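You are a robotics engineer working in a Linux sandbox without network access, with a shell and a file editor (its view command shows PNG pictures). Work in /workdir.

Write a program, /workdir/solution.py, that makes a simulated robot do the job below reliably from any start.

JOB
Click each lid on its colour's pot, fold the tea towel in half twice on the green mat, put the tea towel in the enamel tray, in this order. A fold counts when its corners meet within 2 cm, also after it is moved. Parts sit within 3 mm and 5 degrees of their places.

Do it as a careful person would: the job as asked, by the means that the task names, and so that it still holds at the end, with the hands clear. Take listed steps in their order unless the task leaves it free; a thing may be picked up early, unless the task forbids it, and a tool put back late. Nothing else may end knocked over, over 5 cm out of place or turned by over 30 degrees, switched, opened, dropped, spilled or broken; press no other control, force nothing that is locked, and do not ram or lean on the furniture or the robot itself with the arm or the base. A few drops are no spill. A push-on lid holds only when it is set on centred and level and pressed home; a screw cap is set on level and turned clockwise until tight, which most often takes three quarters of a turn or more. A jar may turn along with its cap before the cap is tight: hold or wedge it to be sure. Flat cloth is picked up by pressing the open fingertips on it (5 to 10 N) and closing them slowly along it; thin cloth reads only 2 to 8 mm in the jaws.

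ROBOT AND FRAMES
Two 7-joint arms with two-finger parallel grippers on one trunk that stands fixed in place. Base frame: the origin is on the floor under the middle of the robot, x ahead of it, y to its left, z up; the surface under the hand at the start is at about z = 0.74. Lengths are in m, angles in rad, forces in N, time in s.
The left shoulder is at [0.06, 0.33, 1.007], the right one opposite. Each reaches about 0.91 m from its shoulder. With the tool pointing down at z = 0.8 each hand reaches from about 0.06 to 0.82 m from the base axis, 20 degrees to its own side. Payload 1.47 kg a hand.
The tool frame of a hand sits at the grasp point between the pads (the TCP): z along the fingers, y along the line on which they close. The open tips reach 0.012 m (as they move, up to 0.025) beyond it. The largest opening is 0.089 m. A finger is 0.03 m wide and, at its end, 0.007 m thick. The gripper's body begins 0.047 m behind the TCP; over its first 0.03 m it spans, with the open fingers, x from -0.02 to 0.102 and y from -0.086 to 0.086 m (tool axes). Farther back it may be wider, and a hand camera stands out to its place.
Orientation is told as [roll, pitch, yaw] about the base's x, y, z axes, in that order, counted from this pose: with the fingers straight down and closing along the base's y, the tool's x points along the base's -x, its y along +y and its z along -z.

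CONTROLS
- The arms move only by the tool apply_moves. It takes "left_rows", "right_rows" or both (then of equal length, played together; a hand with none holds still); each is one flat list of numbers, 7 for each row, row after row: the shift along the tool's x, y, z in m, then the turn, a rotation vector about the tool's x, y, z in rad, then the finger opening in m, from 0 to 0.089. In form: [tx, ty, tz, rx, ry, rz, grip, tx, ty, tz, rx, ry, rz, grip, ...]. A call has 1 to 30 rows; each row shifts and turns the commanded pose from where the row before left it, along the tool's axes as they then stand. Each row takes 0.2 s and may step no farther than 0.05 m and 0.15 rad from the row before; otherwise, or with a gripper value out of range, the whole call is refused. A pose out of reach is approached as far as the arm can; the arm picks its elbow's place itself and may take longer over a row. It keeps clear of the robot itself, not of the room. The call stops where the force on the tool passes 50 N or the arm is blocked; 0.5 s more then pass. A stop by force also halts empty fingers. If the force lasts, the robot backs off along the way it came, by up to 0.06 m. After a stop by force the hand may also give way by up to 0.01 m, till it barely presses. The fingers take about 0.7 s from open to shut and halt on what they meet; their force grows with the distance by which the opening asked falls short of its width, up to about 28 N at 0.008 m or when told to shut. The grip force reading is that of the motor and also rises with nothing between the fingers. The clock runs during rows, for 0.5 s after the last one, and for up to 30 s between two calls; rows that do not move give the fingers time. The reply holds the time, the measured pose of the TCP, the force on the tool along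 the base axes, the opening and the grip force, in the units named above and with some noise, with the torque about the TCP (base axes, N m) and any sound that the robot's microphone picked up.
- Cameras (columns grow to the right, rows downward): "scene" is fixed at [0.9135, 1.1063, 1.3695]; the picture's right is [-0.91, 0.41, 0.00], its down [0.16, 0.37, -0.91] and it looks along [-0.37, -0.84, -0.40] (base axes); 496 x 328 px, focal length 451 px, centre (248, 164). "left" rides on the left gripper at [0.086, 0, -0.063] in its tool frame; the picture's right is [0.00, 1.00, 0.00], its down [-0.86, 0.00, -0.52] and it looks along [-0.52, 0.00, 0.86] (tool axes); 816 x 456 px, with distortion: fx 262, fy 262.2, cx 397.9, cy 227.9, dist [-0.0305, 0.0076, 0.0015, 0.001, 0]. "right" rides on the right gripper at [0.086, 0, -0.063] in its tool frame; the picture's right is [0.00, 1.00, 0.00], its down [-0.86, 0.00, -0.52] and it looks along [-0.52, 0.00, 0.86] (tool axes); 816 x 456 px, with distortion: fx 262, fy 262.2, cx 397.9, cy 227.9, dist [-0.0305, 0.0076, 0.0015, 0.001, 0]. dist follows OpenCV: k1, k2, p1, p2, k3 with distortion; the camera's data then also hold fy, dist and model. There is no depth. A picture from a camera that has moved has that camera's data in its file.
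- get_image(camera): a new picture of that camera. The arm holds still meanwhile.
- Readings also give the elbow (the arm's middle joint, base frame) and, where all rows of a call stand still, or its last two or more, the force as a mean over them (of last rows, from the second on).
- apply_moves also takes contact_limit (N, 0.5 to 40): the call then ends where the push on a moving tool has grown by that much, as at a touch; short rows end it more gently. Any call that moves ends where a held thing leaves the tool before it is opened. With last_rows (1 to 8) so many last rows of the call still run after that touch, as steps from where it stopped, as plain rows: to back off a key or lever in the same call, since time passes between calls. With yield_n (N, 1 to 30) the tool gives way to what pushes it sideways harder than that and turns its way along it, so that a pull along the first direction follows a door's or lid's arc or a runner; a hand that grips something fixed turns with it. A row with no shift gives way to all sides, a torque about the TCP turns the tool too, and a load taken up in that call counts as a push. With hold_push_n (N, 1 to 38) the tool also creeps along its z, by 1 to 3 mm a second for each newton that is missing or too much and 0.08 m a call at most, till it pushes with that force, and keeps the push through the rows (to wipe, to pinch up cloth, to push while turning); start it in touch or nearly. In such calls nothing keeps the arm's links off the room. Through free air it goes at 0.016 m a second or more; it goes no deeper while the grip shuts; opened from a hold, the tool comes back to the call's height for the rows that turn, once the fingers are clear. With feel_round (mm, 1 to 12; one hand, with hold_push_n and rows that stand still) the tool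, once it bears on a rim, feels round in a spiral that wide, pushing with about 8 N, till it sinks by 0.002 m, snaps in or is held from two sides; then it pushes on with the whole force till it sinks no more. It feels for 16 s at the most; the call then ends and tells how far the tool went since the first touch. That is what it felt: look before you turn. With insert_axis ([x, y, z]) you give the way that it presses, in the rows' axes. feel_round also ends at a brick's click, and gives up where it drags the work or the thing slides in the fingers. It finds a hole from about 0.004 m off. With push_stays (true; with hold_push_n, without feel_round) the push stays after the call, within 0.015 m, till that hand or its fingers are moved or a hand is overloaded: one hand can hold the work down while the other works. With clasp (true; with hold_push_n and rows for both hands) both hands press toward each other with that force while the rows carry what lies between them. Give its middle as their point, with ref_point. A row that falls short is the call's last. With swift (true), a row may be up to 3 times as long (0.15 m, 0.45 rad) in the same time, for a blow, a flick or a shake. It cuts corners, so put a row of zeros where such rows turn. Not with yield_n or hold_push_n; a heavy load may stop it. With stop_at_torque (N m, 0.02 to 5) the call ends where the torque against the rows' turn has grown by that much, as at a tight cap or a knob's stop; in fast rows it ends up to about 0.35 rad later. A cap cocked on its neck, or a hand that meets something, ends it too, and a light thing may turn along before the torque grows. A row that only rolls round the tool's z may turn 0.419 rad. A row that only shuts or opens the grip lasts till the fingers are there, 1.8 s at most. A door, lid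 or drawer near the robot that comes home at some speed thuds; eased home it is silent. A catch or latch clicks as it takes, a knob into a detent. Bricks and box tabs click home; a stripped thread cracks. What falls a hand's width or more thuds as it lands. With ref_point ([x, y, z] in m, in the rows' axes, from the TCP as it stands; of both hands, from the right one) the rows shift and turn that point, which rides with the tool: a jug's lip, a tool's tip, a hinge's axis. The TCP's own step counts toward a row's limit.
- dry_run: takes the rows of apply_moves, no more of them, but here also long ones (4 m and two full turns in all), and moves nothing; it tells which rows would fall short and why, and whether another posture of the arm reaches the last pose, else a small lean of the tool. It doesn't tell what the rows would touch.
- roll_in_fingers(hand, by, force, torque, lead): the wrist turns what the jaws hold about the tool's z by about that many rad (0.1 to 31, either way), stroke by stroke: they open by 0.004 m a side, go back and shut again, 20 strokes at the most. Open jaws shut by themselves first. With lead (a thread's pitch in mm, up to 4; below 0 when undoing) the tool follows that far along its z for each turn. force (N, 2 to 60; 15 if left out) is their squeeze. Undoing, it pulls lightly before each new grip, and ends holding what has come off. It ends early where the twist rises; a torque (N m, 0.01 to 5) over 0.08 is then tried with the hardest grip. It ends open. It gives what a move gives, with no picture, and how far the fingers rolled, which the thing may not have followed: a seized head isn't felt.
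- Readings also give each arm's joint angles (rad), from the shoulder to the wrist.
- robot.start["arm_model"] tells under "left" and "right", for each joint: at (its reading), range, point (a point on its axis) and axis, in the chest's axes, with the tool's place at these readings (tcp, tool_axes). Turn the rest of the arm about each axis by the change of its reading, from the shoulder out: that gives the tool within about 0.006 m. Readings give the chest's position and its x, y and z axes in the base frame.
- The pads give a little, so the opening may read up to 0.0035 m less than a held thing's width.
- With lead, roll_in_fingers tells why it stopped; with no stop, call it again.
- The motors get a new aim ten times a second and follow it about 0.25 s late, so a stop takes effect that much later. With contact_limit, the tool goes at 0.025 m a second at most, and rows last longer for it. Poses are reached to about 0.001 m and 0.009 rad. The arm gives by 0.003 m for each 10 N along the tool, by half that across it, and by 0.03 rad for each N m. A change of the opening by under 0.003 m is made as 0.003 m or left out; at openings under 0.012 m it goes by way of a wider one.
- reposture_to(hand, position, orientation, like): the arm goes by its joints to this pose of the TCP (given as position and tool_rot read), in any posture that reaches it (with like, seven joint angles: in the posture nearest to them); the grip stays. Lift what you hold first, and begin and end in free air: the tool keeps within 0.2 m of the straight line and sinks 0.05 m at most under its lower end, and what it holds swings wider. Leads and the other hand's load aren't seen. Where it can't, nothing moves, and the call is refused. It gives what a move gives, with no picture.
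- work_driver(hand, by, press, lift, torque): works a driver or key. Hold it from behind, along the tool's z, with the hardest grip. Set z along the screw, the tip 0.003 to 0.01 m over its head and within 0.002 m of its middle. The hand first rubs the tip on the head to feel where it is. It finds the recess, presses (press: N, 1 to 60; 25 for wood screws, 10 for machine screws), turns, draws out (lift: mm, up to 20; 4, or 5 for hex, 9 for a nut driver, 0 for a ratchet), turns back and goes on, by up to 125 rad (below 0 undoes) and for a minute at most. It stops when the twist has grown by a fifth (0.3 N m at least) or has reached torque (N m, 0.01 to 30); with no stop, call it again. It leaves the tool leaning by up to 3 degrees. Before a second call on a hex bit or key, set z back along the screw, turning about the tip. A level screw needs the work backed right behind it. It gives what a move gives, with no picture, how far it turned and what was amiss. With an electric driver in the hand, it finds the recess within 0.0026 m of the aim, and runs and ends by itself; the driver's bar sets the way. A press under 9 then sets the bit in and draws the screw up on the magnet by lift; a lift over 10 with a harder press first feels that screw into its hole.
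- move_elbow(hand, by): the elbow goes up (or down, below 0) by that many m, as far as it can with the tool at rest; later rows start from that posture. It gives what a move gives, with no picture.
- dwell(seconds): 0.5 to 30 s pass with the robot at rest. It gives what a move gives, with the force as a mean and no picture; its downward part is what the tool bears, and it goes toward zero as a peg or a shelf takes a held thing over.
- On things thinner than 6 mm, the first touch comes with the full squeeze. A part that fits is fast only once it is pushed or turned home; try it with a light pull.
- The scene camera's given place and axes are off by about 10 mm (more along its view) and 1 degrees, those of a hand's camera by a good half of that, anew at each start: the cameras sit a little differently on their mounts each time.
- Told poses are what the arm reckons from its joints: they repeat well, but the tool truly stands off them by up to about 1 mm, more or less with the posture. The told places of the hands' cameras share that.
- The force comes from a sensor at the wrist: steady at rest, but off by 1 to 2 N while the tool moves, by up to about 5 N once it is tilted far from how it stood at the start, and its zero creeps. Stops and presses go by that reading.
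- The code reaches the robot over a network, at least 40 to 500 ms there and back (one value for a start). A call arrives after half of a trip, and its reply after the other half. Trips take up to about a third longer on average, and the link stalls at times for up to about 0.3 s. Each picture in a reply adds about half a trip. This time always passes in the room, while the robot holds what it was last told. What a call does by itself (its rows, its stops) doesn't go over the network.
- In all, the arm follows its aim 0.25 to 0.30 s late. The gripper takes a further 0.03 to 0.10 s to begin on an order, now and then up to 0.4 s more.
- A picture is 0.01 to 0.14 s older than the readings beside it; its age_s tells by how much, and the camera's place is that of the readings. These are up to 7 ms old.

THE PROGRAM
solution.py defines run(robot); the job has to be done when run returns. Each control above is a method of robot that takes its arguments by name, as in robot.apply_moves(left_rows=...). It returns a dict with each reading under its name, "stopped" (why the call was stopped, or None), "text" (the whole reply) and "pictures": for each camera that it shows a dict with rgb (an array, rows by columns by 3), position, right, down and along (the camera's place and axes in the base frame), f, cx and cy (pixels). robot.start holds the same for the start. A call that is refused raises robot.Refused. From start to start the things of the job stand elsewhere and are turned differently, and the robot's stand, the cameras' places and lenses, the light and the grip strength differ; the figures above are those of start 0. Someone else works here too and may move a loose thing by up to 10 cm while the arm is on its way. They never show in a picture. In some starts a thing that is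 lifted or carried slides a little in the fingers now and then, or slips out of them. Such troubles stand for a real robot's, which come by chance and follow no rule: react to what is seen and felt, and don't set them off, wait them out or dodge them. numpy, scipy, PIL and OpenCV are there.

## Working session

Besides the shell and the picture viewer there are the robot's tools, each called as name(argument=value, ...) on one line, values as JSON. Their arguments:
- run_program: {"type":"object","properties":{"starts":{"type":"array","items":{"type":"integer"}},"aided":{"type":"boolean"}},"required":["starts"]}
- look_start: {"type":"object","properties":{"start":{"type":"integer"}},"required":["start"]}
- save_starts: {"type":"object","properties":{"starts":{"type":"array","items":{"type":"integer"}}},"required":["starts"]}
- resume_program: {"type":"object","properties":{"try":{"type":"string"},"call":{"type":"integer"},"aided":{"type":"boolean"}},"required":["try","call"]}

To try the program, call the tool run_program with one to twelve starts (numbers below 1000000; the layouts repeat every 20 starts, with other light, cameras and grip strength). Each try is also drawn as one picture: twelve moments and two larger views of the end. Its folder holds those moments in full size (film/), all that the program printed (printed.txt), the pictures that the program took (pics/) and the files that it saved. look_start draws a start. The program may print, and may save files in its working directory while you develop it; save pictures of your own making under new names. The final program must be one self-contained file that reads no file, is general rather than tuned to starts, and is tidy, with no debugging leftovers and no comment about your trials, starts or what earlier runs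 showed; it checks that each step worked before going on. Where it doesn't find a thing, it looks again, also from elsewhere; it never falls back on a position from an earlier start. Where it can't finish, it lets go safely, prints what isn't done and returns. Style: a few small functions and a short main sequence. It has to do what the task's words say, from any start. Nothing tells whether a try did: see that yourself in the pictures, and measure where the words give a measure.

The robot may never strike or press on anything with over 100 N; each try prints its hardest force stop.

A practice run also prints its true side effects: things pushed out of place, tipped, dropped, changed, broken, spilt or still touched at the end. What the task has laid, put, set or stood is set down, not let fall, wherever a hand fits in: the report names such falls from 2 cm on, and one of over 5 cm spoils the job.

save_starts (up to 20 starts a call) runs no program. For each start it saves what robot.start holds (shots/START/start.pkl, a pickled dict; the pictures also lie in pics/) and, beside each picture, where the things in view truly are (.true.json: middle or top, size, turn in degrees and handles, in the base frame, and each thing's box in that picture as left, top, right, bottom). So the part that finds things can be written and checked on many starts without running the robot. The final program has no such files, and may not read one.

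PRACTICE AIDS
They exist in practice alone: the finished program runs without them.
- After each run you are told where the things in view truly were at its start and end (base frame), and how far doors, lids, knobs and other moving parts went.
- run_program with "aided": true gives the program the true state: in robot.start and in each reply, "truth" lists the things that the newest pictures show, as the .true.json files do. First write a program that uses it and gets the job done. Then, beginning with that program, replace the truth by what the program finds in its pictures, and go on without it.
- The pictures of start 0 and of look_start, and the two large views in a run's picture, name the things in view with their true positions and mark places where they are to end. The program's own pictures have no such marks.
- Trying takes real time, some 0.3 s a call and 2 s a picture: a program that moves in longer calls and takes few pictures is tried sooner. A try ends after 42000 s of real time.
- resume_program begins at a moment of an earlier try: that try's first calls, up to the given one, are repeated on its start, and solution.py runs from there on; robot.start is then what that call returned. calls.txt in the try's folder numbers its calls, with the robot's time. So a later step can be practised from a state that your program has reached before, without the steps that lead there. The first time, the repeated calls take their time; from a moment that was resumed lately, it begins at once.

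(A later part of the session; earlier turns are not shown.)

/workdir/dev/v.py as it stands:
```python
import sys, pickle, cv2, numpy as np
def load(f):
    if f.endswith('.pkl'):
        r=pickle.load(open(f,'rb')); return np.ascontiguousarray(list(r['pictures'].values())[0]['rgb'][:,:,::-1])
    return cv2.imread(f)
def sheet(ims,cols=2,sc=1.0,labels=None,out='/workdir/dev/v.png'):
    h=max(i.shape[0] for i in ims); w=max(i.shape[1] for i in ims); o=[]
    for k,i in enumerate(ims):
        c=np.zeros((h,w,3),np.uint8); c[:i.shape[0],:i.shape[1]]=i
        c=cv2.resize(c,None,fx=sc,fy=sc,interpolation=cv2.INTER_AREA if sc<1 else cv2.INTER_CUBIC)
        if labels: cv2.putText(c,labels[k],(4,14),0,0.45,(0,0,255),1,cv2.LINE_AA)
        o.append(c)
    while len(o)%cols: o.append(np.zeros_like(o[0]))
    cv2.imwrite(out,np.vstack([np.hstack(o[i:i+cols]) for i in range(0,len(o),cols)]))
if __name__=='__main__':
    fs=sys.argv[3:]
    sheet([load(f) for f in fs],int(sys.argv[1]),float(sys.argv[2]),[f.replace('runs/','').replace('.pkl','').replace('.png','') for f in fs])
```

```bash
cd /workdir; cat dev/m_towel.py dev/m_lids.py; cat dev/lidsum.py; python3 dev/lidsum.py runs/059_start* 2>&1 | cut -c1-220 | head -60; cat dev/kin.py
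```

```text
def survey(rig):
    V = [(h, View(rig.robot.start['pictures'][h], np.zeros(6))) for h in HANDS]
    rig.go({'left': [at('left', (0.4, 0.33), 1.1, PI, np.array([0.2, 0]))], 'right': [at('right', (0.45, -0.22), 1.15, -PI, np.array([0.35, 0]))]}, swift=True)
    V += [(h, rig.view(h)) for h in HANDS]
    calibrate(rig, V)
    rack = rig.mat + [-0.18, 0.49]
    for l, r in ((at('left', rack + [0, -0.1], 0.95, PI / 2), camera_over(rig.mat + [-0.1, -0.05], 0.47, -PI / 2)),
                 (at('left', rack + [0, 0.08], 0.95, 1.5 * PI), camera_over(rig.mat + [-0.1, -0.1], 0.4, -1.5 * PI)),
                 (camera_over(rig.mat + [-0.03, 0.28], 0.45, PI), camera_over(rig.mat + [-0.05, -0.12], 0.45, -PI))):
        rig.go({'left': [l], 'right': [r]}, swift=True)
        V += [(h, rig.view(h)) for h in HANDS]
    calibrate(rig, V)
def run(robot):
    rig = Rig(robot)
    survey(rig)
    tangled = False
    for _ in range(1):
        outline = spread(rig, tangled); tangled = True; s = as_sheet(outline); log('FLAT', round(s.length, 4), s.widths.round(3).tolist())
        if not fold_first(rig, outline): continue
        outline, view = look_at_mat(rig); s = as_sheet(outline)
        log('STRIP', round(s.length, 4), s.widths.round(3).tolist())
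        if s.widths.max() > 0.21 or abs(s.length - LONG) > 0.04: continue
        if not fold_second(rig, outline): continue
        outline, view = look_at_mat(rig); s = as_sheet(outline)
        log('PACKET', round(s.length, 4), s.widths.round(3).tolist())
        if s.widths.max() > 0.22 or abs(s.length - LONG / 2) > 0.04: continue
        tray = rig.mat + [0.05, 0.49]
        carry(rig, outline, tray)
        rig.go({'left': [rig.nudged('left', z=0.1), camera_over(tray - [0.03, 0], 0.3, PI)]}, grip=OPEN, swift=True); rig.view('left')
        return
def run(robot):
    rig = Rig(robot); LIDLOG[0] = True
    survey(rig)
    click_lids(rig)
    pots, lids = look_for_set(rig, [])
    log('TRAY', find_tray(look_down(rig, rig.mat + [0.05, 0.49], 0.36)))
import sys,re
for d in sys.argv[1:]:
    print('==',d); L=open(d+'/log.txt').read().split('\n'); o=''
    for i,l in enumerate(L):
        if l.startswith('> look_closely') and '0.0175' in l: print(o); o=l.split()[2]
        if l.startswith('< look_closely None'): o+=' LOOKFAIL '+L[i-1][-8:]
        if l.startswith('> pick_lid'): o+=' yaw'+l.split()[-1][:4]
        if l.startswith('< pick_lid'):
            m=re.findall(r'[-\d.]+',L[i-1][11:]); g=re.findall(r'gap (\S+)',L[i-3])
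            o+=' pick=%s (tilt %s %s q%s gap %s)'%(l.split()[2][:7],*([m[3],m[4],m[5][:4]] if 'fit_round' in L[i-1] else '---'),g)
        m=re.search(r't=(\S+) .*?l \[([^\]]*)\] \[.*?F\[([^\]]*)\].*(\{.*\})',l)
        if m: o+=' |%s z%s'%(m[4].replace("'",'').replace('contact_limit: ','c').replace('hold_push_n: ','h').replace('feel_round: ','f'),m[2].split(', ')[2])+(' F'+m[3].replace(' ','') if 'hold' in m[4] else '')
        if 'heard' in l: o+=' '+l.split('heard:')[1].strip().upper()
        if l.startswith('< seat_lid') or l.startswith('< press_lid'): o+=' '+l[2:7]+l.split()[2][0]
        if l.startswith('> set_lid_down'): o+=' DOWN'
        if l.startswith('> look_for_set'): o+=' LOOK'
        if 'left the tool' in l: o+=' LOST'
        if l.startswith(('TRAY','UNF')): o+='\n'+l
    print(o)
== runs/059_start104
 LOOK
pink,
pink,
green, yaw4.71 |{c3} z0.7711 pick=-0.0001 (tilt 0.0188 -0.0035 q0.64 gap []) |{c4} z0.8128 |{h10, f4} z0.8059 F0.1,-0.1,0.4 seat_T |{h20} z0.821 F-3.6,2.1,20.0 SNAP pressT
black, yaw4.71 |{c3} z0.771 pick=-0.0004 (tilt -0.0052 0.0008 q0.56 gap []) |{c4} z0.8118 |{h10, f4} z0.8059 F0.5,-1.0,9.1 seat_T |{h20} z0.8211 F-3.3,-1.2,21.0 SNAP pressT
red, yaw4.71 |{c3} z0.7711 pick=None (tilt 0.0182 -0.4076 q0.70 gap []) DOWN |{c6} z0.7824 LOOK
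red, yaw4.71 |{c3} z0.7711 pick=0.0001 (tilt 0.0157 -0.0056 q0.75 gap []) |{c4} z0.8131 |{h10, f4} z0.8061 F2.4,-2.5,6.8 seat_T |{h20} z0.8221 F-4.9,3.2,19.6 |{h38} z0.821 F-7.9,6.7,38.8 SNAP pressT
pink, LOST yaw4.71 |{c3} z0.7709 pick=0.0006 (tilt -0.0051 0.0019 q0.62 gap []) |{c4} z0.8132 |{h10, f4} z0.8061 F0.3,-0.2,-0.1 seat_T |{h20} z0.8211 F-3.3,2.7,19.9 SNAP pressT
white, yaw4.71 |{c3} z0.7708 pick=None (tilt -0.1416 -0.3256 q0.72 gap []) DOWN |{c6} z0.7816 LOOK
white, yaw4.71 |{c3} z0.7708 pick=0.0006 (tilt -0.0201 0.0115 q0.60 gap []) |{c4} z0.8127 |{h10, f4} z0.8056 F0.9,-1.3,7.0 seat_T |{h20} z0.8209 F-1.6,-1.8,17.2 SNAP pressT LOOK
TRAY (array([0.55120696, 0.2697684 ]), array([0.00482134, 0.99998838]))
== runs/059_start109
 LOOK
pink,
pink,
green, yaw4.71 |{c3} z0.7711 pick=0.0011 (tilt 0.0281 -0.0008 q0.70 gap []) |{c4} z0.8127 |{h10, f4} z0.8055 F-2.2,4.3,9.7 seat_T |{h20} z0.8221 F-2.8,2.1,19.5 |{h38} z0.8203 F-7.3,5.4,39.9 SNAP pressT
black, LOST LOOKFAIL  0.4792) LOOK
red, yaw4.71 |{c3} z0.7709 pick=0.0001 (tilt 0.02 0.0005 q0.91 gap []) |{c4} z0.8062 seat_T |{h20} z0.8218 F-2.6,2.7,18.6 LOST |{h38} z0.8208 F-6.8,6.0,36.1 SNAP pressT
black, LOST LOOKFAIL  0.0000) LOOK
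black, yaw4.71 |{c3} z0.771 pick=0.0007 (tilt 0.007 0.0021 q0.54 gap []) |{c4} z0.8057 seat_T |{h20} z0.8215 F-5.1,2.3,21.7 SNAP pressT
white, LOST yaw4.71 |{c3} z0.7713 pick=None (tilt -0.0849 -0.4026 q0.16 gap []) LOOK
white, yaw3.71 |{c3} z0.7708 pick=-0.0005 (tilt -0.0111 -0.0142 q0.41 gap []) |{c4} z0.8057 seat_T |{h20} z0.8214 F-2.9,1.2,19.7 SNAP pressT
pink, LOST yaw4.71 |{c3} z0.771 pick=None (tilt 0.2171 -0.1789 q0.60 gap []) DOWN |{c6} z0.7733 LOOK
pink, yaw4.71 |{c3} z0.7621 pick=0.0001 (tilt 0.003 0.0108 q0.66 gap []) |{c4} z0.8057 seat_T |{h20} z0.8214 F-7.1,3.0,19.8 SNAP pressT LOOK
TRAY (array([0.6474471 , 0.16747539]), array([1.84100028e-04, 9.99999983e-01]))
== runs/059_start111
 LOOK
pink,
pink,
green, yaw4.71 |{c3} z0.7706 pick=0.0004 (tilt 0.0079 0.005 q0.72 gap []) |{c4} z0.8042 seat_T |{h20} z0.8207 F-3.7,1.1,20.1 SNAP pressT
black, yaw4.71 |{c3} z0.7707 pick=0.0001 (tilt -0.0127 -0.0092 q0.60 gap []) |{c4} z0.8056 seat_T |{h20} z0.8207 F-2.8,-0.8,21.4 SNAP pressT
red, yaw4.71 |{c3} z0.7711 pick=None (tilt 0.0 0.0 q0.00 gap []) LOOK
red, yaw3.51 |{c3} z0.771 pick=0.0003 (tilt -0.001 0.0288 q0.93 gap []) |{c4} z0.8132 |{h10, f4} z0.8055 F-0.2,0.8,1.4 seat_T |{h20} z0.8212 F-3.5,0.9,21.2 SNAP pressT
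white, yaw4.71 |{c3} z0.7708 pick=None (tilt -0.013 -0.2893 q0.68 gap []) DOWN |{c6} z0.7826 LOOK
white, yaw3.51 |{c3} z0.7709 pick=None (tilt -0.151 0.1019 q0.18 gap []) DOWN |{c6} z0.7735 LOOK
white, yaw3.51 |{c3} z0.771 pick=None (tilt -0.0068 -0.085 q0.22 gap []) DOWN |{c6} z0.7733 LOOK
white, yaw3.71 |{c3} z0.7708 pick=None (tilt -0.0572 -0.002 q0.31 gap []) DOWN |{c6} z0.7733 LOOK
white, yaw3.51 |{c3} z0.7708 pick=None (tilt -0.0138 -0.0818 q0.22 gap []) DOWN |{c6} z0.7733 LOOK
white, yaw3.71 |{c3} z0.7707 pick=-0.0005 (tilt -0.0539 -0.0451 q0.39 gap []) |{c4} z0.8128 |{h10, f4} z0.8056 F-0.3,0.3,1.0 seat_T |{h20} z0.8212 F-4.8,-1.7,22.4 SNAP pressT
pink, LOST LOOKFAIL  0.4583) LOOK
pink, yaw4.71 |{c3} z0.7708 pick=None (tilt -0.0061 -0.308 q0.72 gap []) DOWN |{c6} z0.7825 LOOK
pink, yaw4.71 |{c3} z0.7709 pick=0.0006 (tilt 0.0059 0.0087 q0.66 gap []) |{c4} z0.8062 seat_T |{h20} z0.8207 F-3.1,-0.9,18.8 SNAP pressT LOOK
TRAY (array([0.59840818, 0.36962669]), array([-0.00324854,  0.99999472]))
== runs/059_start112
 LOOK
pink,
pink,
black, yaw4.71 |{c3} z0.7707 pick=-0.0003 (tilt -0.0122 0.01 q0.47 gap []) |{c4} z0.8056 seat_T |{h20} z0.822 F-6.1,-1.3,19.8 SNAP |{h38} z0.8221 F-8.2,-2.7,38.3 pressT
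red, LOST LOOKFAIL  0.5417) LOOK
red, yaw4.71 |{c3} z0.7711 pick=0.0003 (tilt 0.0105 0.0011 q0.79 gap []) |{c4} z0.8058 seat_T |{h20} z0.8208 F-3.6,3.4,21.5 SNAP pressT
green, yaw4.71 |{c3} z0.7707 pick=None (tilt 0.0324 -0.2948 q0.75 gap []) DOWN |{c6} z0.7825 LOOK
green, yaw4.71 |{c3} z0.7707 pick=-0.0000 (tilt 0.0091 -0.0047 q0.89 gap []) |{c4} z0.8056 seat_T |{h20} z0.8209 F-0.6,1.6,15.8 SNAP pressT
pink, yaw4.71 |{c3} z0.7709 pick=None (tilt 0.3296 0.0019 q0.58 gap []) DOWN |{c6} z0.7727 LOOK
white, yaw4.71 |{c3} z0.7709 pick=None (tilt -0.1628 -0.2409 q0.66 gap []) DOWN |{c6} z0.7818 LOOK
white, yaw4.71 |{c3} z0.7709 pick=-0.0000 (tilt 0.01 0.002 q0.66 gap []) |{c4} z0.8056 seat_T |{h20} z0.8209 F-2.9,-0.1,20.7 SNAP pressT
pink, yaw4.71 |{c3} z0.7622 pick=-0.0015 (tilt -0.0009 -0.006 q0.68 gap []) |{c4} z0.8059 seat_T |{h20} z0.821 F-3.5,1.7,20.4 SNAP pressT LOOK
TRAY (array([0.54896188, 0.26864337]), array([0.0033992 , 0.99999422]))
== runs/059_start114
 LOOK
import numpy as np, pickle
from scipy.spatial.transform import Rotation as Rot
DOWN = np.diag([-1.0, 1.0, -1.0])
M = pickle.load(open('/workdir/shots/0/start.pkl','rb'))['arm_model']
CH = np.array([0,0,1.007])
def rod(a,t):
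    K=np.array([[0,-a[2],a[1]],[a[2],0,-a[0]],[-a[1],a[0],0]])
    return np.eye(3)+np.sin(t)*K+(1-np.cos(t))*K@K
def fk(h,q):
    m=M[h]; R=np.eye(3); t=np.zeros(3); P=[];A=[]
    for p,a,q0,qi in zip(m['point'],m['axis'],m['at'],q):
        p=np.array(p);a=np.array(a)/np.linalg.norm(a)
        P.append(R@p+t+CH);A.append(R@a)
        r=rod(a,qi-q0); t=t+R@(p-r@p); R=R@r
    return R@np.array(m['tcp'])+t+CH, R@np.array(m['tool_axes']).T, np.array(P), np.array(A)
def ik(h,p,R,q=None,it=150):
    m=M[h]; lo,hi=np.array(m['range']).T
    s=1 if h=='right' else -1
    if q is None:
        az=np.arctan2(p[1]+0.33*s,p[0]-0.06)
        q=np.array([s*az,0.3,0,1.6,0,1.3,0.])
    q=np.array(q,float)
    for i in range(it):
        t,T,P,A=fk(h,q)
        e=np.r_[p-t,0.3*Rot.from_matrix(R@T.T).as_rotvec()]
        J=np.vstack([np.cross(A,t-P).T,0.3*A.T])
        Ji=J.T@np.linalg.inv(J@J.T+1e-4*np.eye(6))
        dq=Ji@e
        if i<it-20:
            n=np.zeros(7); n[2]=-0.1*q[2]; dq+=(np.eye(7)-Ji@J)@n
        dq*=min(1,0.3/np.abs(dq).max())
        q=np.clip(q+dq,lo,hi)
    return q,np.linalg.norm(e)
def rot(yaw=0,pitch=0,roll=0):
    return Rot.from_euler('xyz',[roll,pitch,yaw]).as_matrix()@DOWN
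if __name__=='__main__':
    np.set_printoptions(precision=3,suppress=True)
    for h in ('left','right'):
        t,T,P,A=fk(h,np.zeros(7)); print(h,t,T,P,A,sep='\n')
    for r in (0.2,0.25,0.3,0.5,0.65,0.7,0.72,0.75,0.78,0.8,0.85):
      for tilt in (0,0.2,0.4,0.6):
        q,e=ik('right',np.array([0.06+r,-0.33,0.76]),rot(np.pi,tilt))
        print(r,tilt,q,round(e,4))
```

```bash
cd /workdir; python3 dev/v.py 2 0.85 runs/073_start17/shot001_right.pkl runs/073_start17/shot002_right.pkl runs/073_start17/shot012_left.pkl runs/073_start17/shot017_left.pkl runs/071_start17/shot002_right.pkl $(ls runs/059_start114/shot*.pkl | tail -1)
```

```text
(no output)
```

View /workdir/dev/v.png

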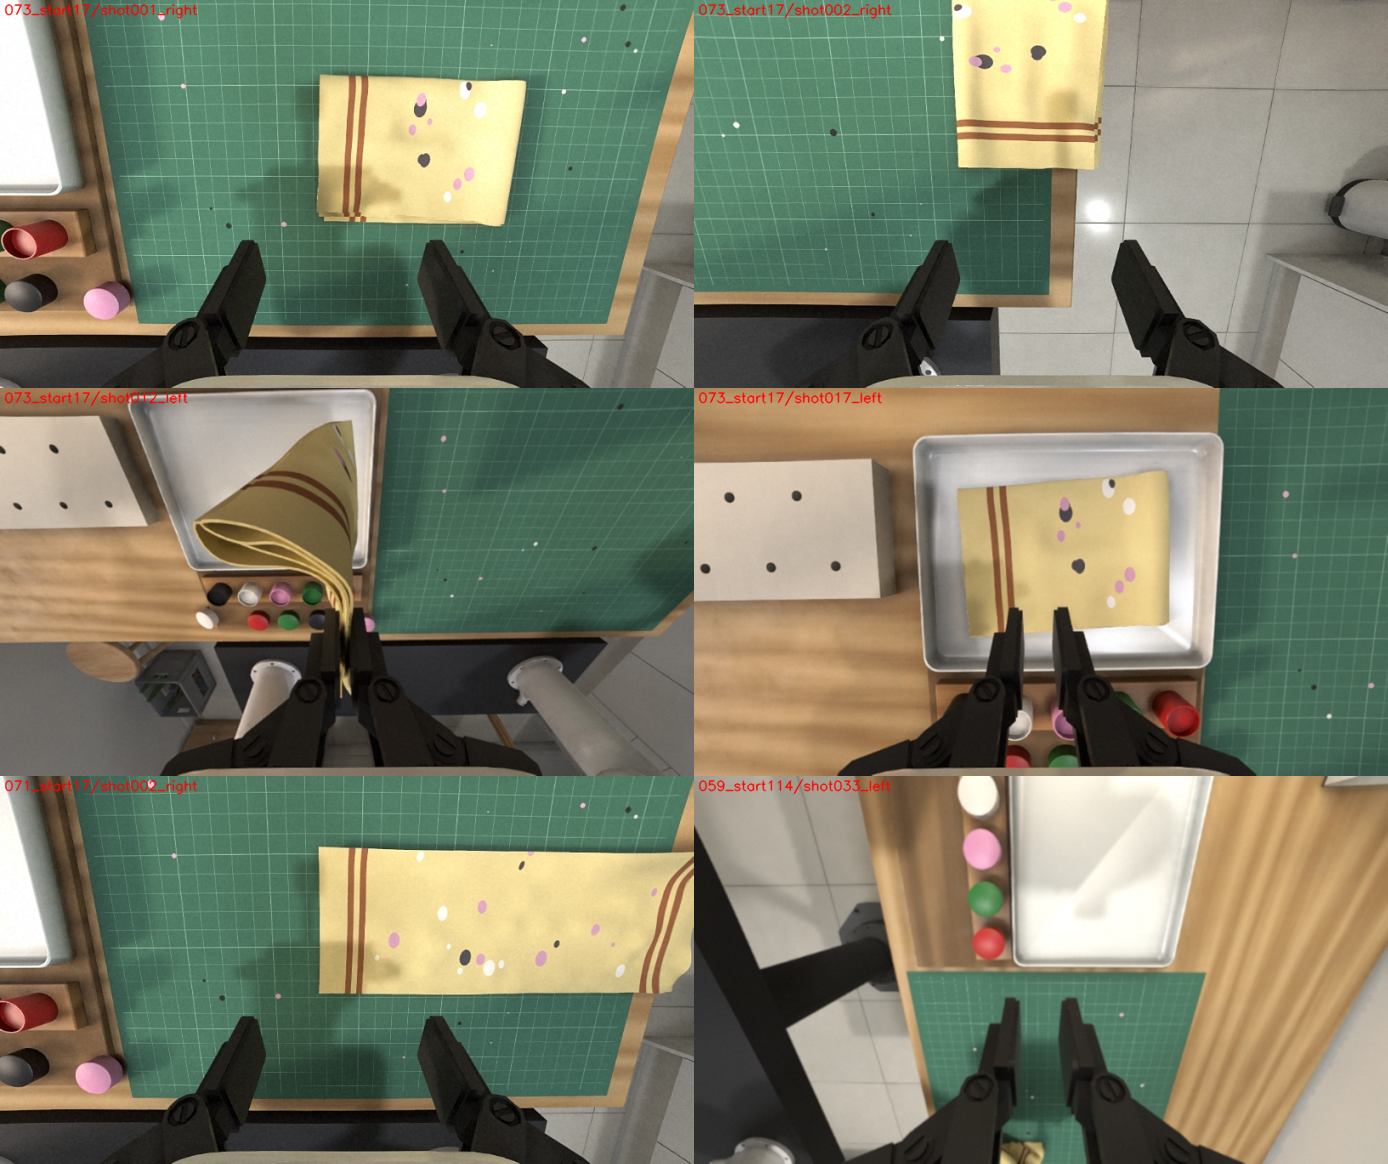

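```bash
cd /workdir; for d in runs/067_start*; do echo $d; grep -n -A3 "< fold_first" $d/log.txt | cut -c1-60,200-330 | head -4; grep "STRIP\|UNFIN\|^FLAT" $d/log.txt | cut -c1-200; grep -A3 "< fold_first" $d/log.txt | grep shot | cut -c1-200; done; tail -8 runs/059_start114/log.txt | cut -c1-250; python3 dev/rounds.py 8 0.0029 runs/067_start126 runs/067_start134 2>&1 | tail -3; python3 dev/rounds.py 8 0.0029 067_start126 067_start134
```

```text
runs/067_start121
140:< fold_first True
141-  #86 t=197.4 real 2 l [0.4997, 0.2792, 1.0209] [-0.0, 0 433, 438, 432] Z[1, 5, 7, 15]
142-  #87 shot015_right [[0.378, 0.02, 0.741], [0.378, -0.41
143-L STRIP 0.4405 [159, 160, 160, 160, 160, 160, 160, 160, 
L STRIP 0.4405 [159, 160, 160, 160, 160, 160, 160, 160, 160, 160, 160, 160, 162, 160, 161, 164, 164, 162, 162, 160, 158]
  #87 shot015_right [[0.378, 0.02, 0.741], [0.378, -0.417, 0.745], [0.373, -0.418, 0.747], [0.378, 0.015, 0.755]] open 0.52 d [14, 5, 437, 433, 438, 432]
runs/067_start125
136:< fold_first True
137-  #83 t=207.4 real 2 l [0.4484, 0.3319, 1.0206] [-0.0, 0 431, 434, 434] Z[1, 5, 5, 11]
138-  #84 shot015_right [[0.378, 0.069, 0.741], [0.379, -0.3
139-L STRIP 0.44 [162, 162, 160, 159, 160, 160, 160, 160, 15
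L STRIP 0.44 [162, 162, 160, 159, 160, 160, 160, 160, 159, 160, 160, 162, 162, 162, 160, 160, 159, 160, 160, 162, 160]
L STRIP 0.4311 [162, 161, 159, 158, 160, 160, 160, 160, 160, 160, 158, 158, 158, 160, 162, 162, 160, 160, 162, 160, 159]
  #84 shot015_right [[0.378, 0.069, 0.741], [0.379, -0.368, 0.745], [0.375, -0.365, 0.745], [0.377, 0.066, 0.751]] open 0.52 d [10, 5, 437, 431, 434, 434]
runs/067_start126
UNFINISHED the towel could not be spread out
runs/067_start127
171:< fold_first True
172-  #102 t=243.1 real 2 l [0.5489, 0.3288, 1.0195] [0.0, 04, 440, 432] Z[1, 6, 8, 2]
173-  #103 shot017_right [[0.43, 0.068, 0.741], [0.435, -0.3
174-L STRIP 0.4406 [162, 160, 158, 158, 160, 160, 160, 160, 
L STRIP 0.4406 [162, 160, 158, 158, 160, 160, 160, 160, 160, 160, 162, 162, 162, 161, 158, 158, 158, 159, 158, 158, 156]
L STRIP 0.4314 [160, 160, 160, 160, 162, 162, 162, 162, 160, 161, 160, 160, 162, 162, 160, 162, 160, 160, 145, 77, 75]
L STRIP 0.4327 [164, 163, 162, 160, 162, 160, 161, 162, 162, 163, 162, 160, 162, 162, 164, 162, 160, 160, 159, 160, 159]
  #103 shot017_right [[0.43, 0.068, 0.741], [0.435, -0.37, 0.746], [0.428, -0.372, 0.748], [0.428, 0.062, 0.742]] open 0.51 d [6, 7, 438, 434, 440, 432]
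runs/067_start129
133:< fold_first True
134-  #80 t=176.7 real 2 l [0.5015, 0.1816, 1.02] [0.0, 0.0,441, 429] Z[4, 1, 1, 3]
135-  #81 shot015_right [[0.381, -0.47, 0.744], [0.382, -0.0
136-L STRIP 0.4419 [158, 157, 158, 158, 160, 159, 158, 158, 
L STRIP 0.4419 [158, 157, 158, 158, 160, 159, 158, 158, 158, 158, 158, 158, 158, 160, 160, 159, 158, 160, 160, 160, 160]
  #81 shot015_right [[0.381, -0.47, 0.744], [0.382, -0.034, 0.741], [0.378, -0.029, 0.741], [0.374, -0.463, 0.743]] open 0.51 d [9, 6, 436, 434, 441, 429]
runs/067_start134
UNFINISHED the towel could not be spread out
  #118 t=205.8 real 7 l [0.6495, 0.2998, 1.0057] [-0.0, 0.44, -1.57] F[-0.5, 1.0, -0.1] gap 0.0205 0.1   
  #119 shot031_left [0.652, 0.209, 0.789] t0 [0.651, 0.265, 0.788] t0 [0.651, 0.321, 0.789] t0 [0.651, 0.321, 0.769] t0 [0.65, 0.377, 0.788] t0 [0.649, 0.433, 0.788] t0
  #120 t=207.9 real 7 l [0.6502, 0.1503, 1.005] [0.0, 0.45, -1.57] F[0.7, 0.9, -0.3] gap 0.0205 0.0   
  #121 shot032_left [0.652, 0.209, 0.789] t0 [0.651, 0.265, 0.788] t0 [0.651, 0.321, 0.789] t0 [0.651, 0.321, 0.769] t0 [0.65, 0.377, 0.788] t0 [0.649, 0.433, 0.788] t0
< look_for_set ({red: [0.6538, 0.2044], green: [0.6538, 0.2604], pink: [0.6518, 0.3164], white: [0.6498, 0.3724], black: [0.6498, 0.4284]}, {})
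  #122 t=210.8 real 8 l [0.7155, 0.2091, 1.0073] [0.0, 0.2, -1.57] F[0.6, 1.0, 0.0] gap 0.0205 0.1   left hand out of reach, approached as far as the arm can: row 3 (row 3: the arm is stretched; short by 0.012 m and 0.035 rad) 
  #123 shot033_left [0.652, 0.209, 0.789] t0 [0.651, 0.265, 0.788] t0 [0.651, 0.321, 0.789] t0 [0.651, 0.321, 0.769] t0 [0.65, 0.377, 0.788] t0 [0.649, 0.433, 0.788] t0
TRAY None
        ~~~~~~^^^
  File "<string>", line 5, in rig_of
FileNotFoundError: [Errno 2] No such file or directory: '/workdir/runs/runs/067_start126/log.txt'
```

View /workdir/dev/v.png

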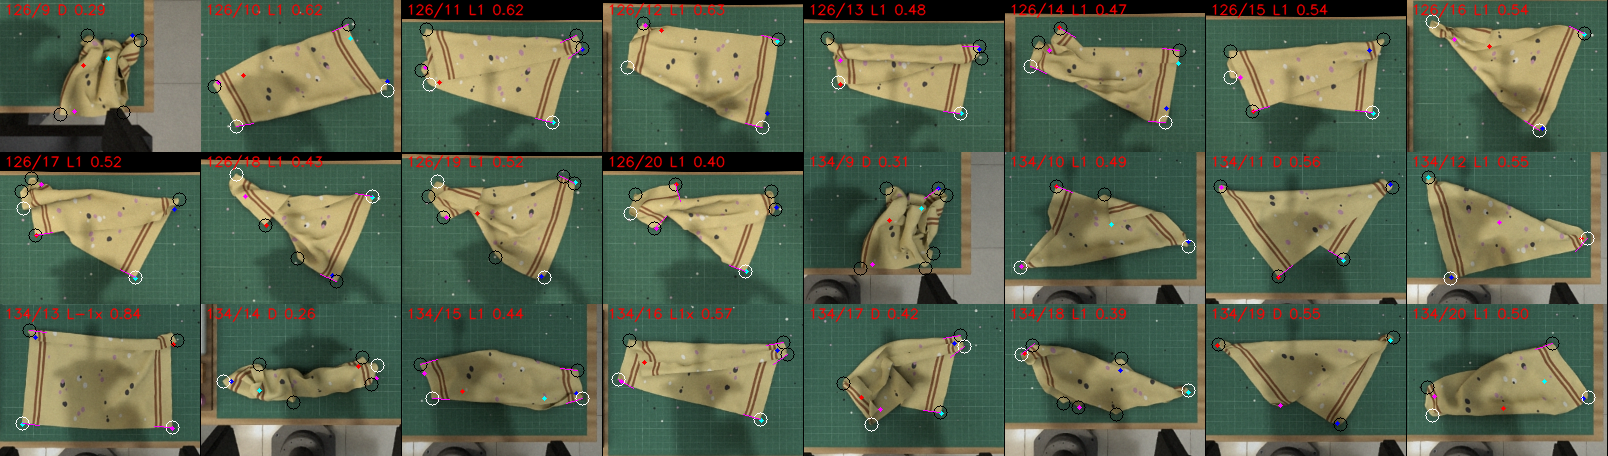

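```bash
cd /workdir; awk '/shot013_right/,/shot014_right/' runs/067_start134/log.txt | cut -c1-420; echo; awk '/shot016_right/,/shot017_right/' runs/067_start134/log.txt | cut -c1-420;  echo; awk '/shot010_right/,/shot011_right/' runs/067_start134/log.txt | cut -c1-420; python3 dev/rounds.py 8 0.0029 067_start121 067_start125 067_start127 067_start129
```

```text
  #52 shot013_right [[0.786, -0.357, 0.768], [0.807, 0.045, 0.743], [0.554, 0.082, 0.744], [0.542, -0.354, 0.743]] open 0.82 d [245, 255, 403, 436, 497, 478]
> lies_flat <(716, 2)>
< lies_flat False
> best_pair <(716, 2)>, ((77, [0.5425, -0.3532], [0.7282, 0.6854], 0.8224, 0.8065, [0.0433, 0.9991]), (223, [0.8171, -0.3539], [-0.9179, 0.3969], 0.8396, 0.1569, [-0.2312, 0.9729]), (436, [0.8236, 0.061], [-0.6724, -0.7402], 0.9789, 0.8230, [-0.0799, -0.9968]), (573, [0.5559, 0.0799], [0.623, -0.7822], 0.8667, 0.9406, [-0.138, -0.9904]))
< best_pair {left: (573, [0.5559, 0.0799], [0.623, -0.7822], 0.8667, 0.9406, [-0.138, -0.9904]), right: (77, [0.5425, -0.3532], [0.7282, 0.6854], 0.8224, 0.8065, [0.0433, 0.9991])}
> pinch_tips {left: (573, [0.5559, 0.0799], [0.623, -0.7822], 0.8667, 0.9406, [-0.138, -0.9904]), right: (77, [0.5425, -0.3532], [0.7282, 0.6854], 0.8224, 0.8065, [0.0433, 0.9991])}, 0.0311
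  #53 t=134.0 real 2 l [0.5735, 0.0622, 0.8309] [0.0, -0.0, -2.47] F[0.1, -0.1, 0.1] gap 0.0453 0.0 r [0.5589, -0.3361, 0.8295] [0.0, -0.0, 2.32] F[0.4, 0.4, 0.0] gap 0.0453 0.1   D[245, 255, 403, 436, 497, 478] Z[28, 3, 4, 3]
  #54 t=136.3 real 3 l [0.57, 0.0602, 0.7691] [0.0, 0.0, -2.47] F[0.2, 0.0, 0.0] gap 0.0453 0.0 r [0.5591, -0.3353, 0.7722] [-0.0, -0.0, 2.32] F[0.0, 0.2, 0.3] gap 0.0453 0.1   D[245, 255, 403, 436, 497, 478] Z[28, 3, 4, 3]
  #55 t=141.7 real 20 l [0.5717, 0.0591, 0.7666] [0.01, 0.01, -2.47] F[1.5, -1.2, 6.1] gap 0.0021 27.9 r [0.5608, -0.3342, 0.7663] [-0.0, 0.0, 2.33] F[-0.9, 1.2, 7.6] gap 0.0023 28.4 {'hold_push_n': 7}  D[208, 232, 412, 404, 467, 460] Z[20, 3, 0, 0]
< pinch_tips True
> lay_out 0.2830, 0.0100, -1
  #56 t=145.1 real 15 l [0.572, 0.0383, 1.1062] [-0.01, 0.0, -2.44] F[0.2, -0.1, -0.2] gap 0.0007 28.1 r [0.57, -0.3434, 1.1085] [-0.0, -0.0, 2.35] F[0.4, 0.1, 0.0] gap 0.0023 28.1   D[259, 256, 418, 402, 505, 462] Z[79, 77, 332, 336]
< lay_out False
  #57 t=147.7 real 10 r [0.6205, -0.2922, 0.7857] [0.0, 0.0, 2.35] F[0.5, -0.1, 0.6] gap 0.0023 28.2  stopped in row 9 (left hand): the held thing left the tool; the commanded pose is now the measured one D[53, 84, 372, 324, 297, 403] Z[1, 16, 6, 13]
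  #58 t=150.3 real 8 l [0.572, 0.038, 1.1073] [-0.01, 0.0, -2.44] F[0.7, -0.3, 0.3] gap 0.0281 0.1 r [0.6203, -0.2924, 0.7854] [0.0, 0.0, 2.35] F[0.2, -0.1, 0.0] gap 0.0283 0.1   D[60, 84, 372, 329, 297, 408] Z[1, 16, 6, 1]
  #59 t=151.8 real 3 l [0.5709, 0.0391, 1.1374] [0.02, 0.01, -2.44] F[-0.1, -0.1, 0.0] gap 0.0281 0.1 r [0.621, -0.2924, 0.8159] [0.0, 0.0, 2.35] F[0.3, 0.2, 0.0] gap 0.0283 0.0   D[62, 84, 372, 341, 297, 420] Z[1, 16, 6, 1]
  #60 t=153.5 real 1 l [0.6503, 0.3261, 1.0205] [0.01, 0.0, 3.14] F[0.2, -0.3, 0.5] gap 0.0888 0.1 r [0.6404, -0.172, 1.1529] [0.0, 0.35, -3.14] F[0.3, -0.3, 0.1] gap 0.0888 0.0   D[62, 84, 372, 341, 297, 420] Z[1, 16, 6, 1]
  #61 shot014_right [[0.656, -0.263, 0.741], [0.611, 0.106, 0.756], [0.585, 0.026, 0.746], [0.62, -0.314, 0.741]] open 0.27 d [62, 84, 372, 341, 297, 420]

  #80 shot016_right [[0.775, 0.043, 0.749], [0.81, -0.342, 0.748], [0.607, -0.294, 0.741], [0.721, 0.112, 0.757]] open 0.56 d [87, 208, 386, 422, 376, 462]
> lies_flat <(629, 2)>
< lies_flat False
> best_pair <(629, 2)>, ((1, [0.609, -0.2929], [0.8916, 0.4528], 0.7947, 0.9400, [0.2711, 0.9625]), (108, [0.7959, -0.3721], [0.4198, 0.9076], 0.6056, 0.3698, [-0.5555, 0.8315]), (127, [0.8309, -0.3618], [-0.846, 0.5332], 0.7490, 0.7357, [-0.1435, 0.9897]), (352, [0.8379, 0.0842], [-0.8349, -0.5504], 0.6330, 0.0247, [-0.9619, 0.2733]), (413, [0.7236, 0.1178], [0.3571, -0.9341], 0.7092, 0.4983, [-0.5349, -0.8449]))
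< best_pair {left: (413, [0.7236, 0.1178], [0.3571, -0.9341], 0.7092, 0.4983, [-0.5349, -0.8449]), right: (1, [0.609, -0.2929], [0.8916, 0.4528], 0.7947, 0.9400, [0.2711, 0.9625])}
> pinch_tips {left: (413, [0.7236, 0.1178], [0.3571, -0.9341], 0.7092, 0.4983, [-0.5349, -0.8449]), right: (1, [0.609, -0.2929], [0.8916, 0.4528], 0.7947, 0.9400, [0.2711, 0.9625])}, 0.2721
  #81 t=208.0 real 1 l [0.734, 0.0972, 0.8318] [0.02, 0.03, -2.78] F[0.3, 0.7, 1.0] gap 0.0449 0.1 r [0.6332, -0.2818, 0.8326] [-0.0, 0.0, 2.04] F[0.6, 0.7, 1.3] gap 0.0449 0.1   D[87, 208, 386, 422, 376, 462] Z[9, 8, 1, 17]
  #82 t=210.2 real 4 l [0.7344, 0.0961, 0.7687] [0.0, 0.02, -2.77] F[0.0, 0.1, 0.0] gap 0.0449 0.2 r [0.6284, -0.2821, 0.7696] [0.0, 0.0, 2.04] F[0.1, 0.1, 0.1] gap 0.0449 0.2   D[87, 208, 386, 422, 376, 462] Z[9, 8, 1, 17]
  #83 t=218.8 real 26 l [0.7347, 0.0912, 0.7668] [0.01, 0.02, -2.78] F[-0.3, -3.9, 6.5] gap 0.0060 3.5 r [0.6312, -0.2805, 0.7664] [-0.0, 0.0, 2.04] F[0.2, 1.9, 6.8] gap 0.0039 3.6 {'hold_push_n': 7}  D[55, 183, 386, 388, 360, 432] Z[10, 8, 0, 20]
< pinch_tips True
> lay_out 0.2830, 0.0100, 1
  #84 t=220.3 real 6 l [0.7327, 0.0957, 0.8323] [0.03, 0.04, -2.77] F[0.4, 0.1, -0.3] gap 0.0028 28.4 r [0.6288, -0.2819, 0.8338] [0.0, -0.0, 2.05] F[-0.1, 0.1, -0.4] gap 0.0000 22.9  stopped in row 3 (right hand): the held thing left the tool; the commanded pose is now the measured one D[68, 207, 368, 391, 366, 415] Z[43, 8, 1, 86]
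< lay_out False
  #85 t=222.9 real 9 l [0.6207, -0.0516, 0.7864] [-0.0, -0.0, -2.77] F[0.0, -0.1, 0.2] gap 0.0028 27.8   D[49, 207, 308, 218, 234, 317] Z[10, 8, 1, 41]
  #86 t=225.3 real 7 l [0.6198, -0.0508, 0.7856] [-0.0, -0.0, -2.77] F[0.3, 0.1, 0.2] gap 0.0276 0.2 r [0.6287, -0.282, 0.8337] [0.0, -0.0, 2.05] F[0.3, 0.3, 0.3] gap 0.0281 0.1   D[41, 207, 310, 232, 235, 328] Z[13, 8, 1, 39]
  #87 t=226.9 real 4 l [0.6202, -0.0511, 0.8154] [0.0, 0.0, -2.77] F[0.3, 0.0, 0.3] gap 0.0276 0.2 r [0.6287, -0.2826, 0.864] [0.0, -0.0, 2.05] F[0.1, 0.2, 0.3] gap 0.0281 0.1   D[64, 207, 310, 178, 235, 289] Z[15, 8, 1, 18]
  #88 t=228.9 real 2 l [0.6501, 0.3325, 1.0211] [0.0, 0.0, -3.14] F[0.1, 0.6, 0.3] gap 0.0888 0.0 r [0.6389, -0.1697, 1.153] [-0.0, 0.36, -3.14] F[-0.2, 0.6, 0.7] gap 0.0883 0.0   D[64, 207, 310, 178, 235, 288] Z[15, 8, 1, 17]
  #89 shot017_right [[0.65, -0.037, 0.755], [0.805, -0.306, 0.748], [0.601, -0.267, 0.741], [0.614, -0.09, 0.757]] open 0.42 d [64, 207, 310, 178, 235, 288]

  #23 shot010_right [[0.774, -0.081, 0.745], [0.615, -0.463, 0.741], [0.663, -0.24, 0.743], [0.541, 0.02, 0.755]] open 0.48 d [254, 228, 413, 287, 193, 488]
> lies_flat <(620, 2)>
< lies_flat False
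> best_pair <(620, 2)>, ((240, [0.5989, -0.4634], [0.6706, 0.7418], 1.0000, 0.0000, [0.9289, 0.3703]), (394, [0.7477, -0.2218], [-0.9964, -0.0851], 0.0791, 0.0037, [-0.2748, 0.9615]), (469, [0.7716, -0.083], [-0.8904, -0.4553], 0.8360, 0.9384, [-0.3235, -0.9462]), (610, [0.5357, 0.0217], [0.481, -0.8767], 1.0000, 0.0583, [0.0885, -0.9961]))
< best_pair {left: (610, [0.5357, 0.0217], [0.481, -0.8767], 1.0000, 0.0583, [0.0885, -0.9961]), right: (240, [0.5989, -0.4634], [0.6706, 0.7418], 1.0000, 0.0000, [0.9289, 0.3703])}
> pinch_tips {left: (610, [0.5357, 0.0217], [0.481, -0.8767], 1.0000, 0.0583, [0.0885, -0.9961]), right: (240, [0.5989, -0.4634], [0.6706, 0.7418], 1.0000, 0.0000, [0.9289, 0.3703])}, -0.1295
  #24 t=48.1 real 3 l [0.5465, 0.0005, 0.8283] [0.01, 0.0, -2.64] F[0.3, 0.1, 0.2] gap 0.0449 0.1 r [0.6157, -0.4421, 0.8333] [0.0, 0.0, 2.4] F[0.2, 0.1, -0.1] gap 0.0449 0.0   D[254, 228, 413, 287, 193, 488] Z[5, 1, 3, 15]
  #25 t=50.3 real 10 l [0.5472, 0.0015, 0.7705] [-0.0, 0.0, -2.64] F[0.2, 0.0, 0.1] gap 0.0449 0.0 r [0.614, -0.4466, 0.7685] [0.0, 0.0, 2.4] F[0.2, 0.0, 0.3] gap 0.0449 0.0   D[250, 229, 414, 280, 193, 482] Z[5, 1, 3, 19]
  #26 t=59.5 real 104 l [0.5492, -0.0005, 0.7674] [0.0, -0.0, -2.64] F[0.1, -1.2, 7.0] gap 0.0028 7.4 r [0.6166, -0.4455, 0.7673] [-0.01, 0.01, 2.41] F[1.2, 1.5, 7.1] gap 0.0055 5.0 {'hold_push_n': 7}  D[248, 185, 395, 293, 216, 457] Z[5, 1, 3, 32]
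< pinch_tips True
> lay_out 0.2830, 0.0100, 1
  #27 t=62.1 real 28 l [0.5688, 0.0667, 1.1087] [-0.0, -0.0, -2.79] F[0.4, 0.1, -0.5] gap 0.0028 7.0 r [0.5716, -0.3715, 1.108] [0.01, -0.01, 2.26] F[0.1, 0.5, -0.7] gap 0.0032 27.3   D[295, 233, 391, 405, 211, 444] Z[108, 341, 146, 374]
  #28 t=64.9 real 31 r [0.5716, -0.4086, 1.1084] [0.0, -0.0, 2.26] F[0.6, 1.5, -0.5] gap 0.0032 28.0 {'contact_limit': 2} stopped in row 10 (right hand): the force on the tool changed by as much as was asked; the commanded pose now lies on the row's line, as far along as the tool got D[295, 229, 388, 394, 181, 481] Z[125, 341, 167, 374]
  #29 t=68.7 real 48 l [0.7591, 0.0812, 0.7761] [0.1, 0.12, -2.78] F[0.3, -1.8, 0.5] gap 0.0028 7.2 r [0.7639, -0.3826, 0.7748] [0.0, -0.0, 2.26] F[0.4, 1.3, 1.6] gap 0.0032 28.1   D[261, 211, 381, 380, 193, 471] Z[1, 8, 1, 40]
  #30 t=70.6 real 22 l [0.7594, 0.083, 0.7738] [0.1, 0.12, -2.78] F[0.1, 0.1, 0.2] gap 0.0281 0.1 r [0.7634, -0.3833, 0.7737] [0.0, -0.0, 2.26] F[-0.2, 0.3, 0.7] gap 0.0281 0.1   D[254, 205, 381, 380, 194, 485] Z[1, 4, 1, 9]
  #31 t=72.1 real 14 l [0.782, 0.083, 0.8033] [0.17, 0.2, -2.77] F[0.5, 0.0, 0.0] gap 0.0281 0.0 r [0.7858, -0.3825, 0.804] [-0.07, 0.07, 2.25] F[0.3, 0.3, 0.2] gap 0.0281 0.0   D[311, 224, 394, 413, 194, 487] Z[1, 31, 1, 11]
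< lay_out True
  #32 t=74.6 real 9 l [0.6517, 0.3258, 1.0194] [-0.0, 0.0, 3.14] F[0.0, -0.1, 0.1] gap 0.0883 0.2 r [0.641, -0.1732, 1.1469] [0.0, 0.35, -3.14] F[0.2, 0.1, -0.2] gap 0.0888 0.1   D[311, 259, 422, 413, 194, 491] Z[1, 13, 1, 11]
  #33 shot011_right [[0.548, -0.08, 0.741], [0.818, -0.405, 0.753], [0.598, -0.268, 0.741], [0.811, 0.086, 0.751]] open 0.56 d [311, 259, 422, 413, 194, 491]
```

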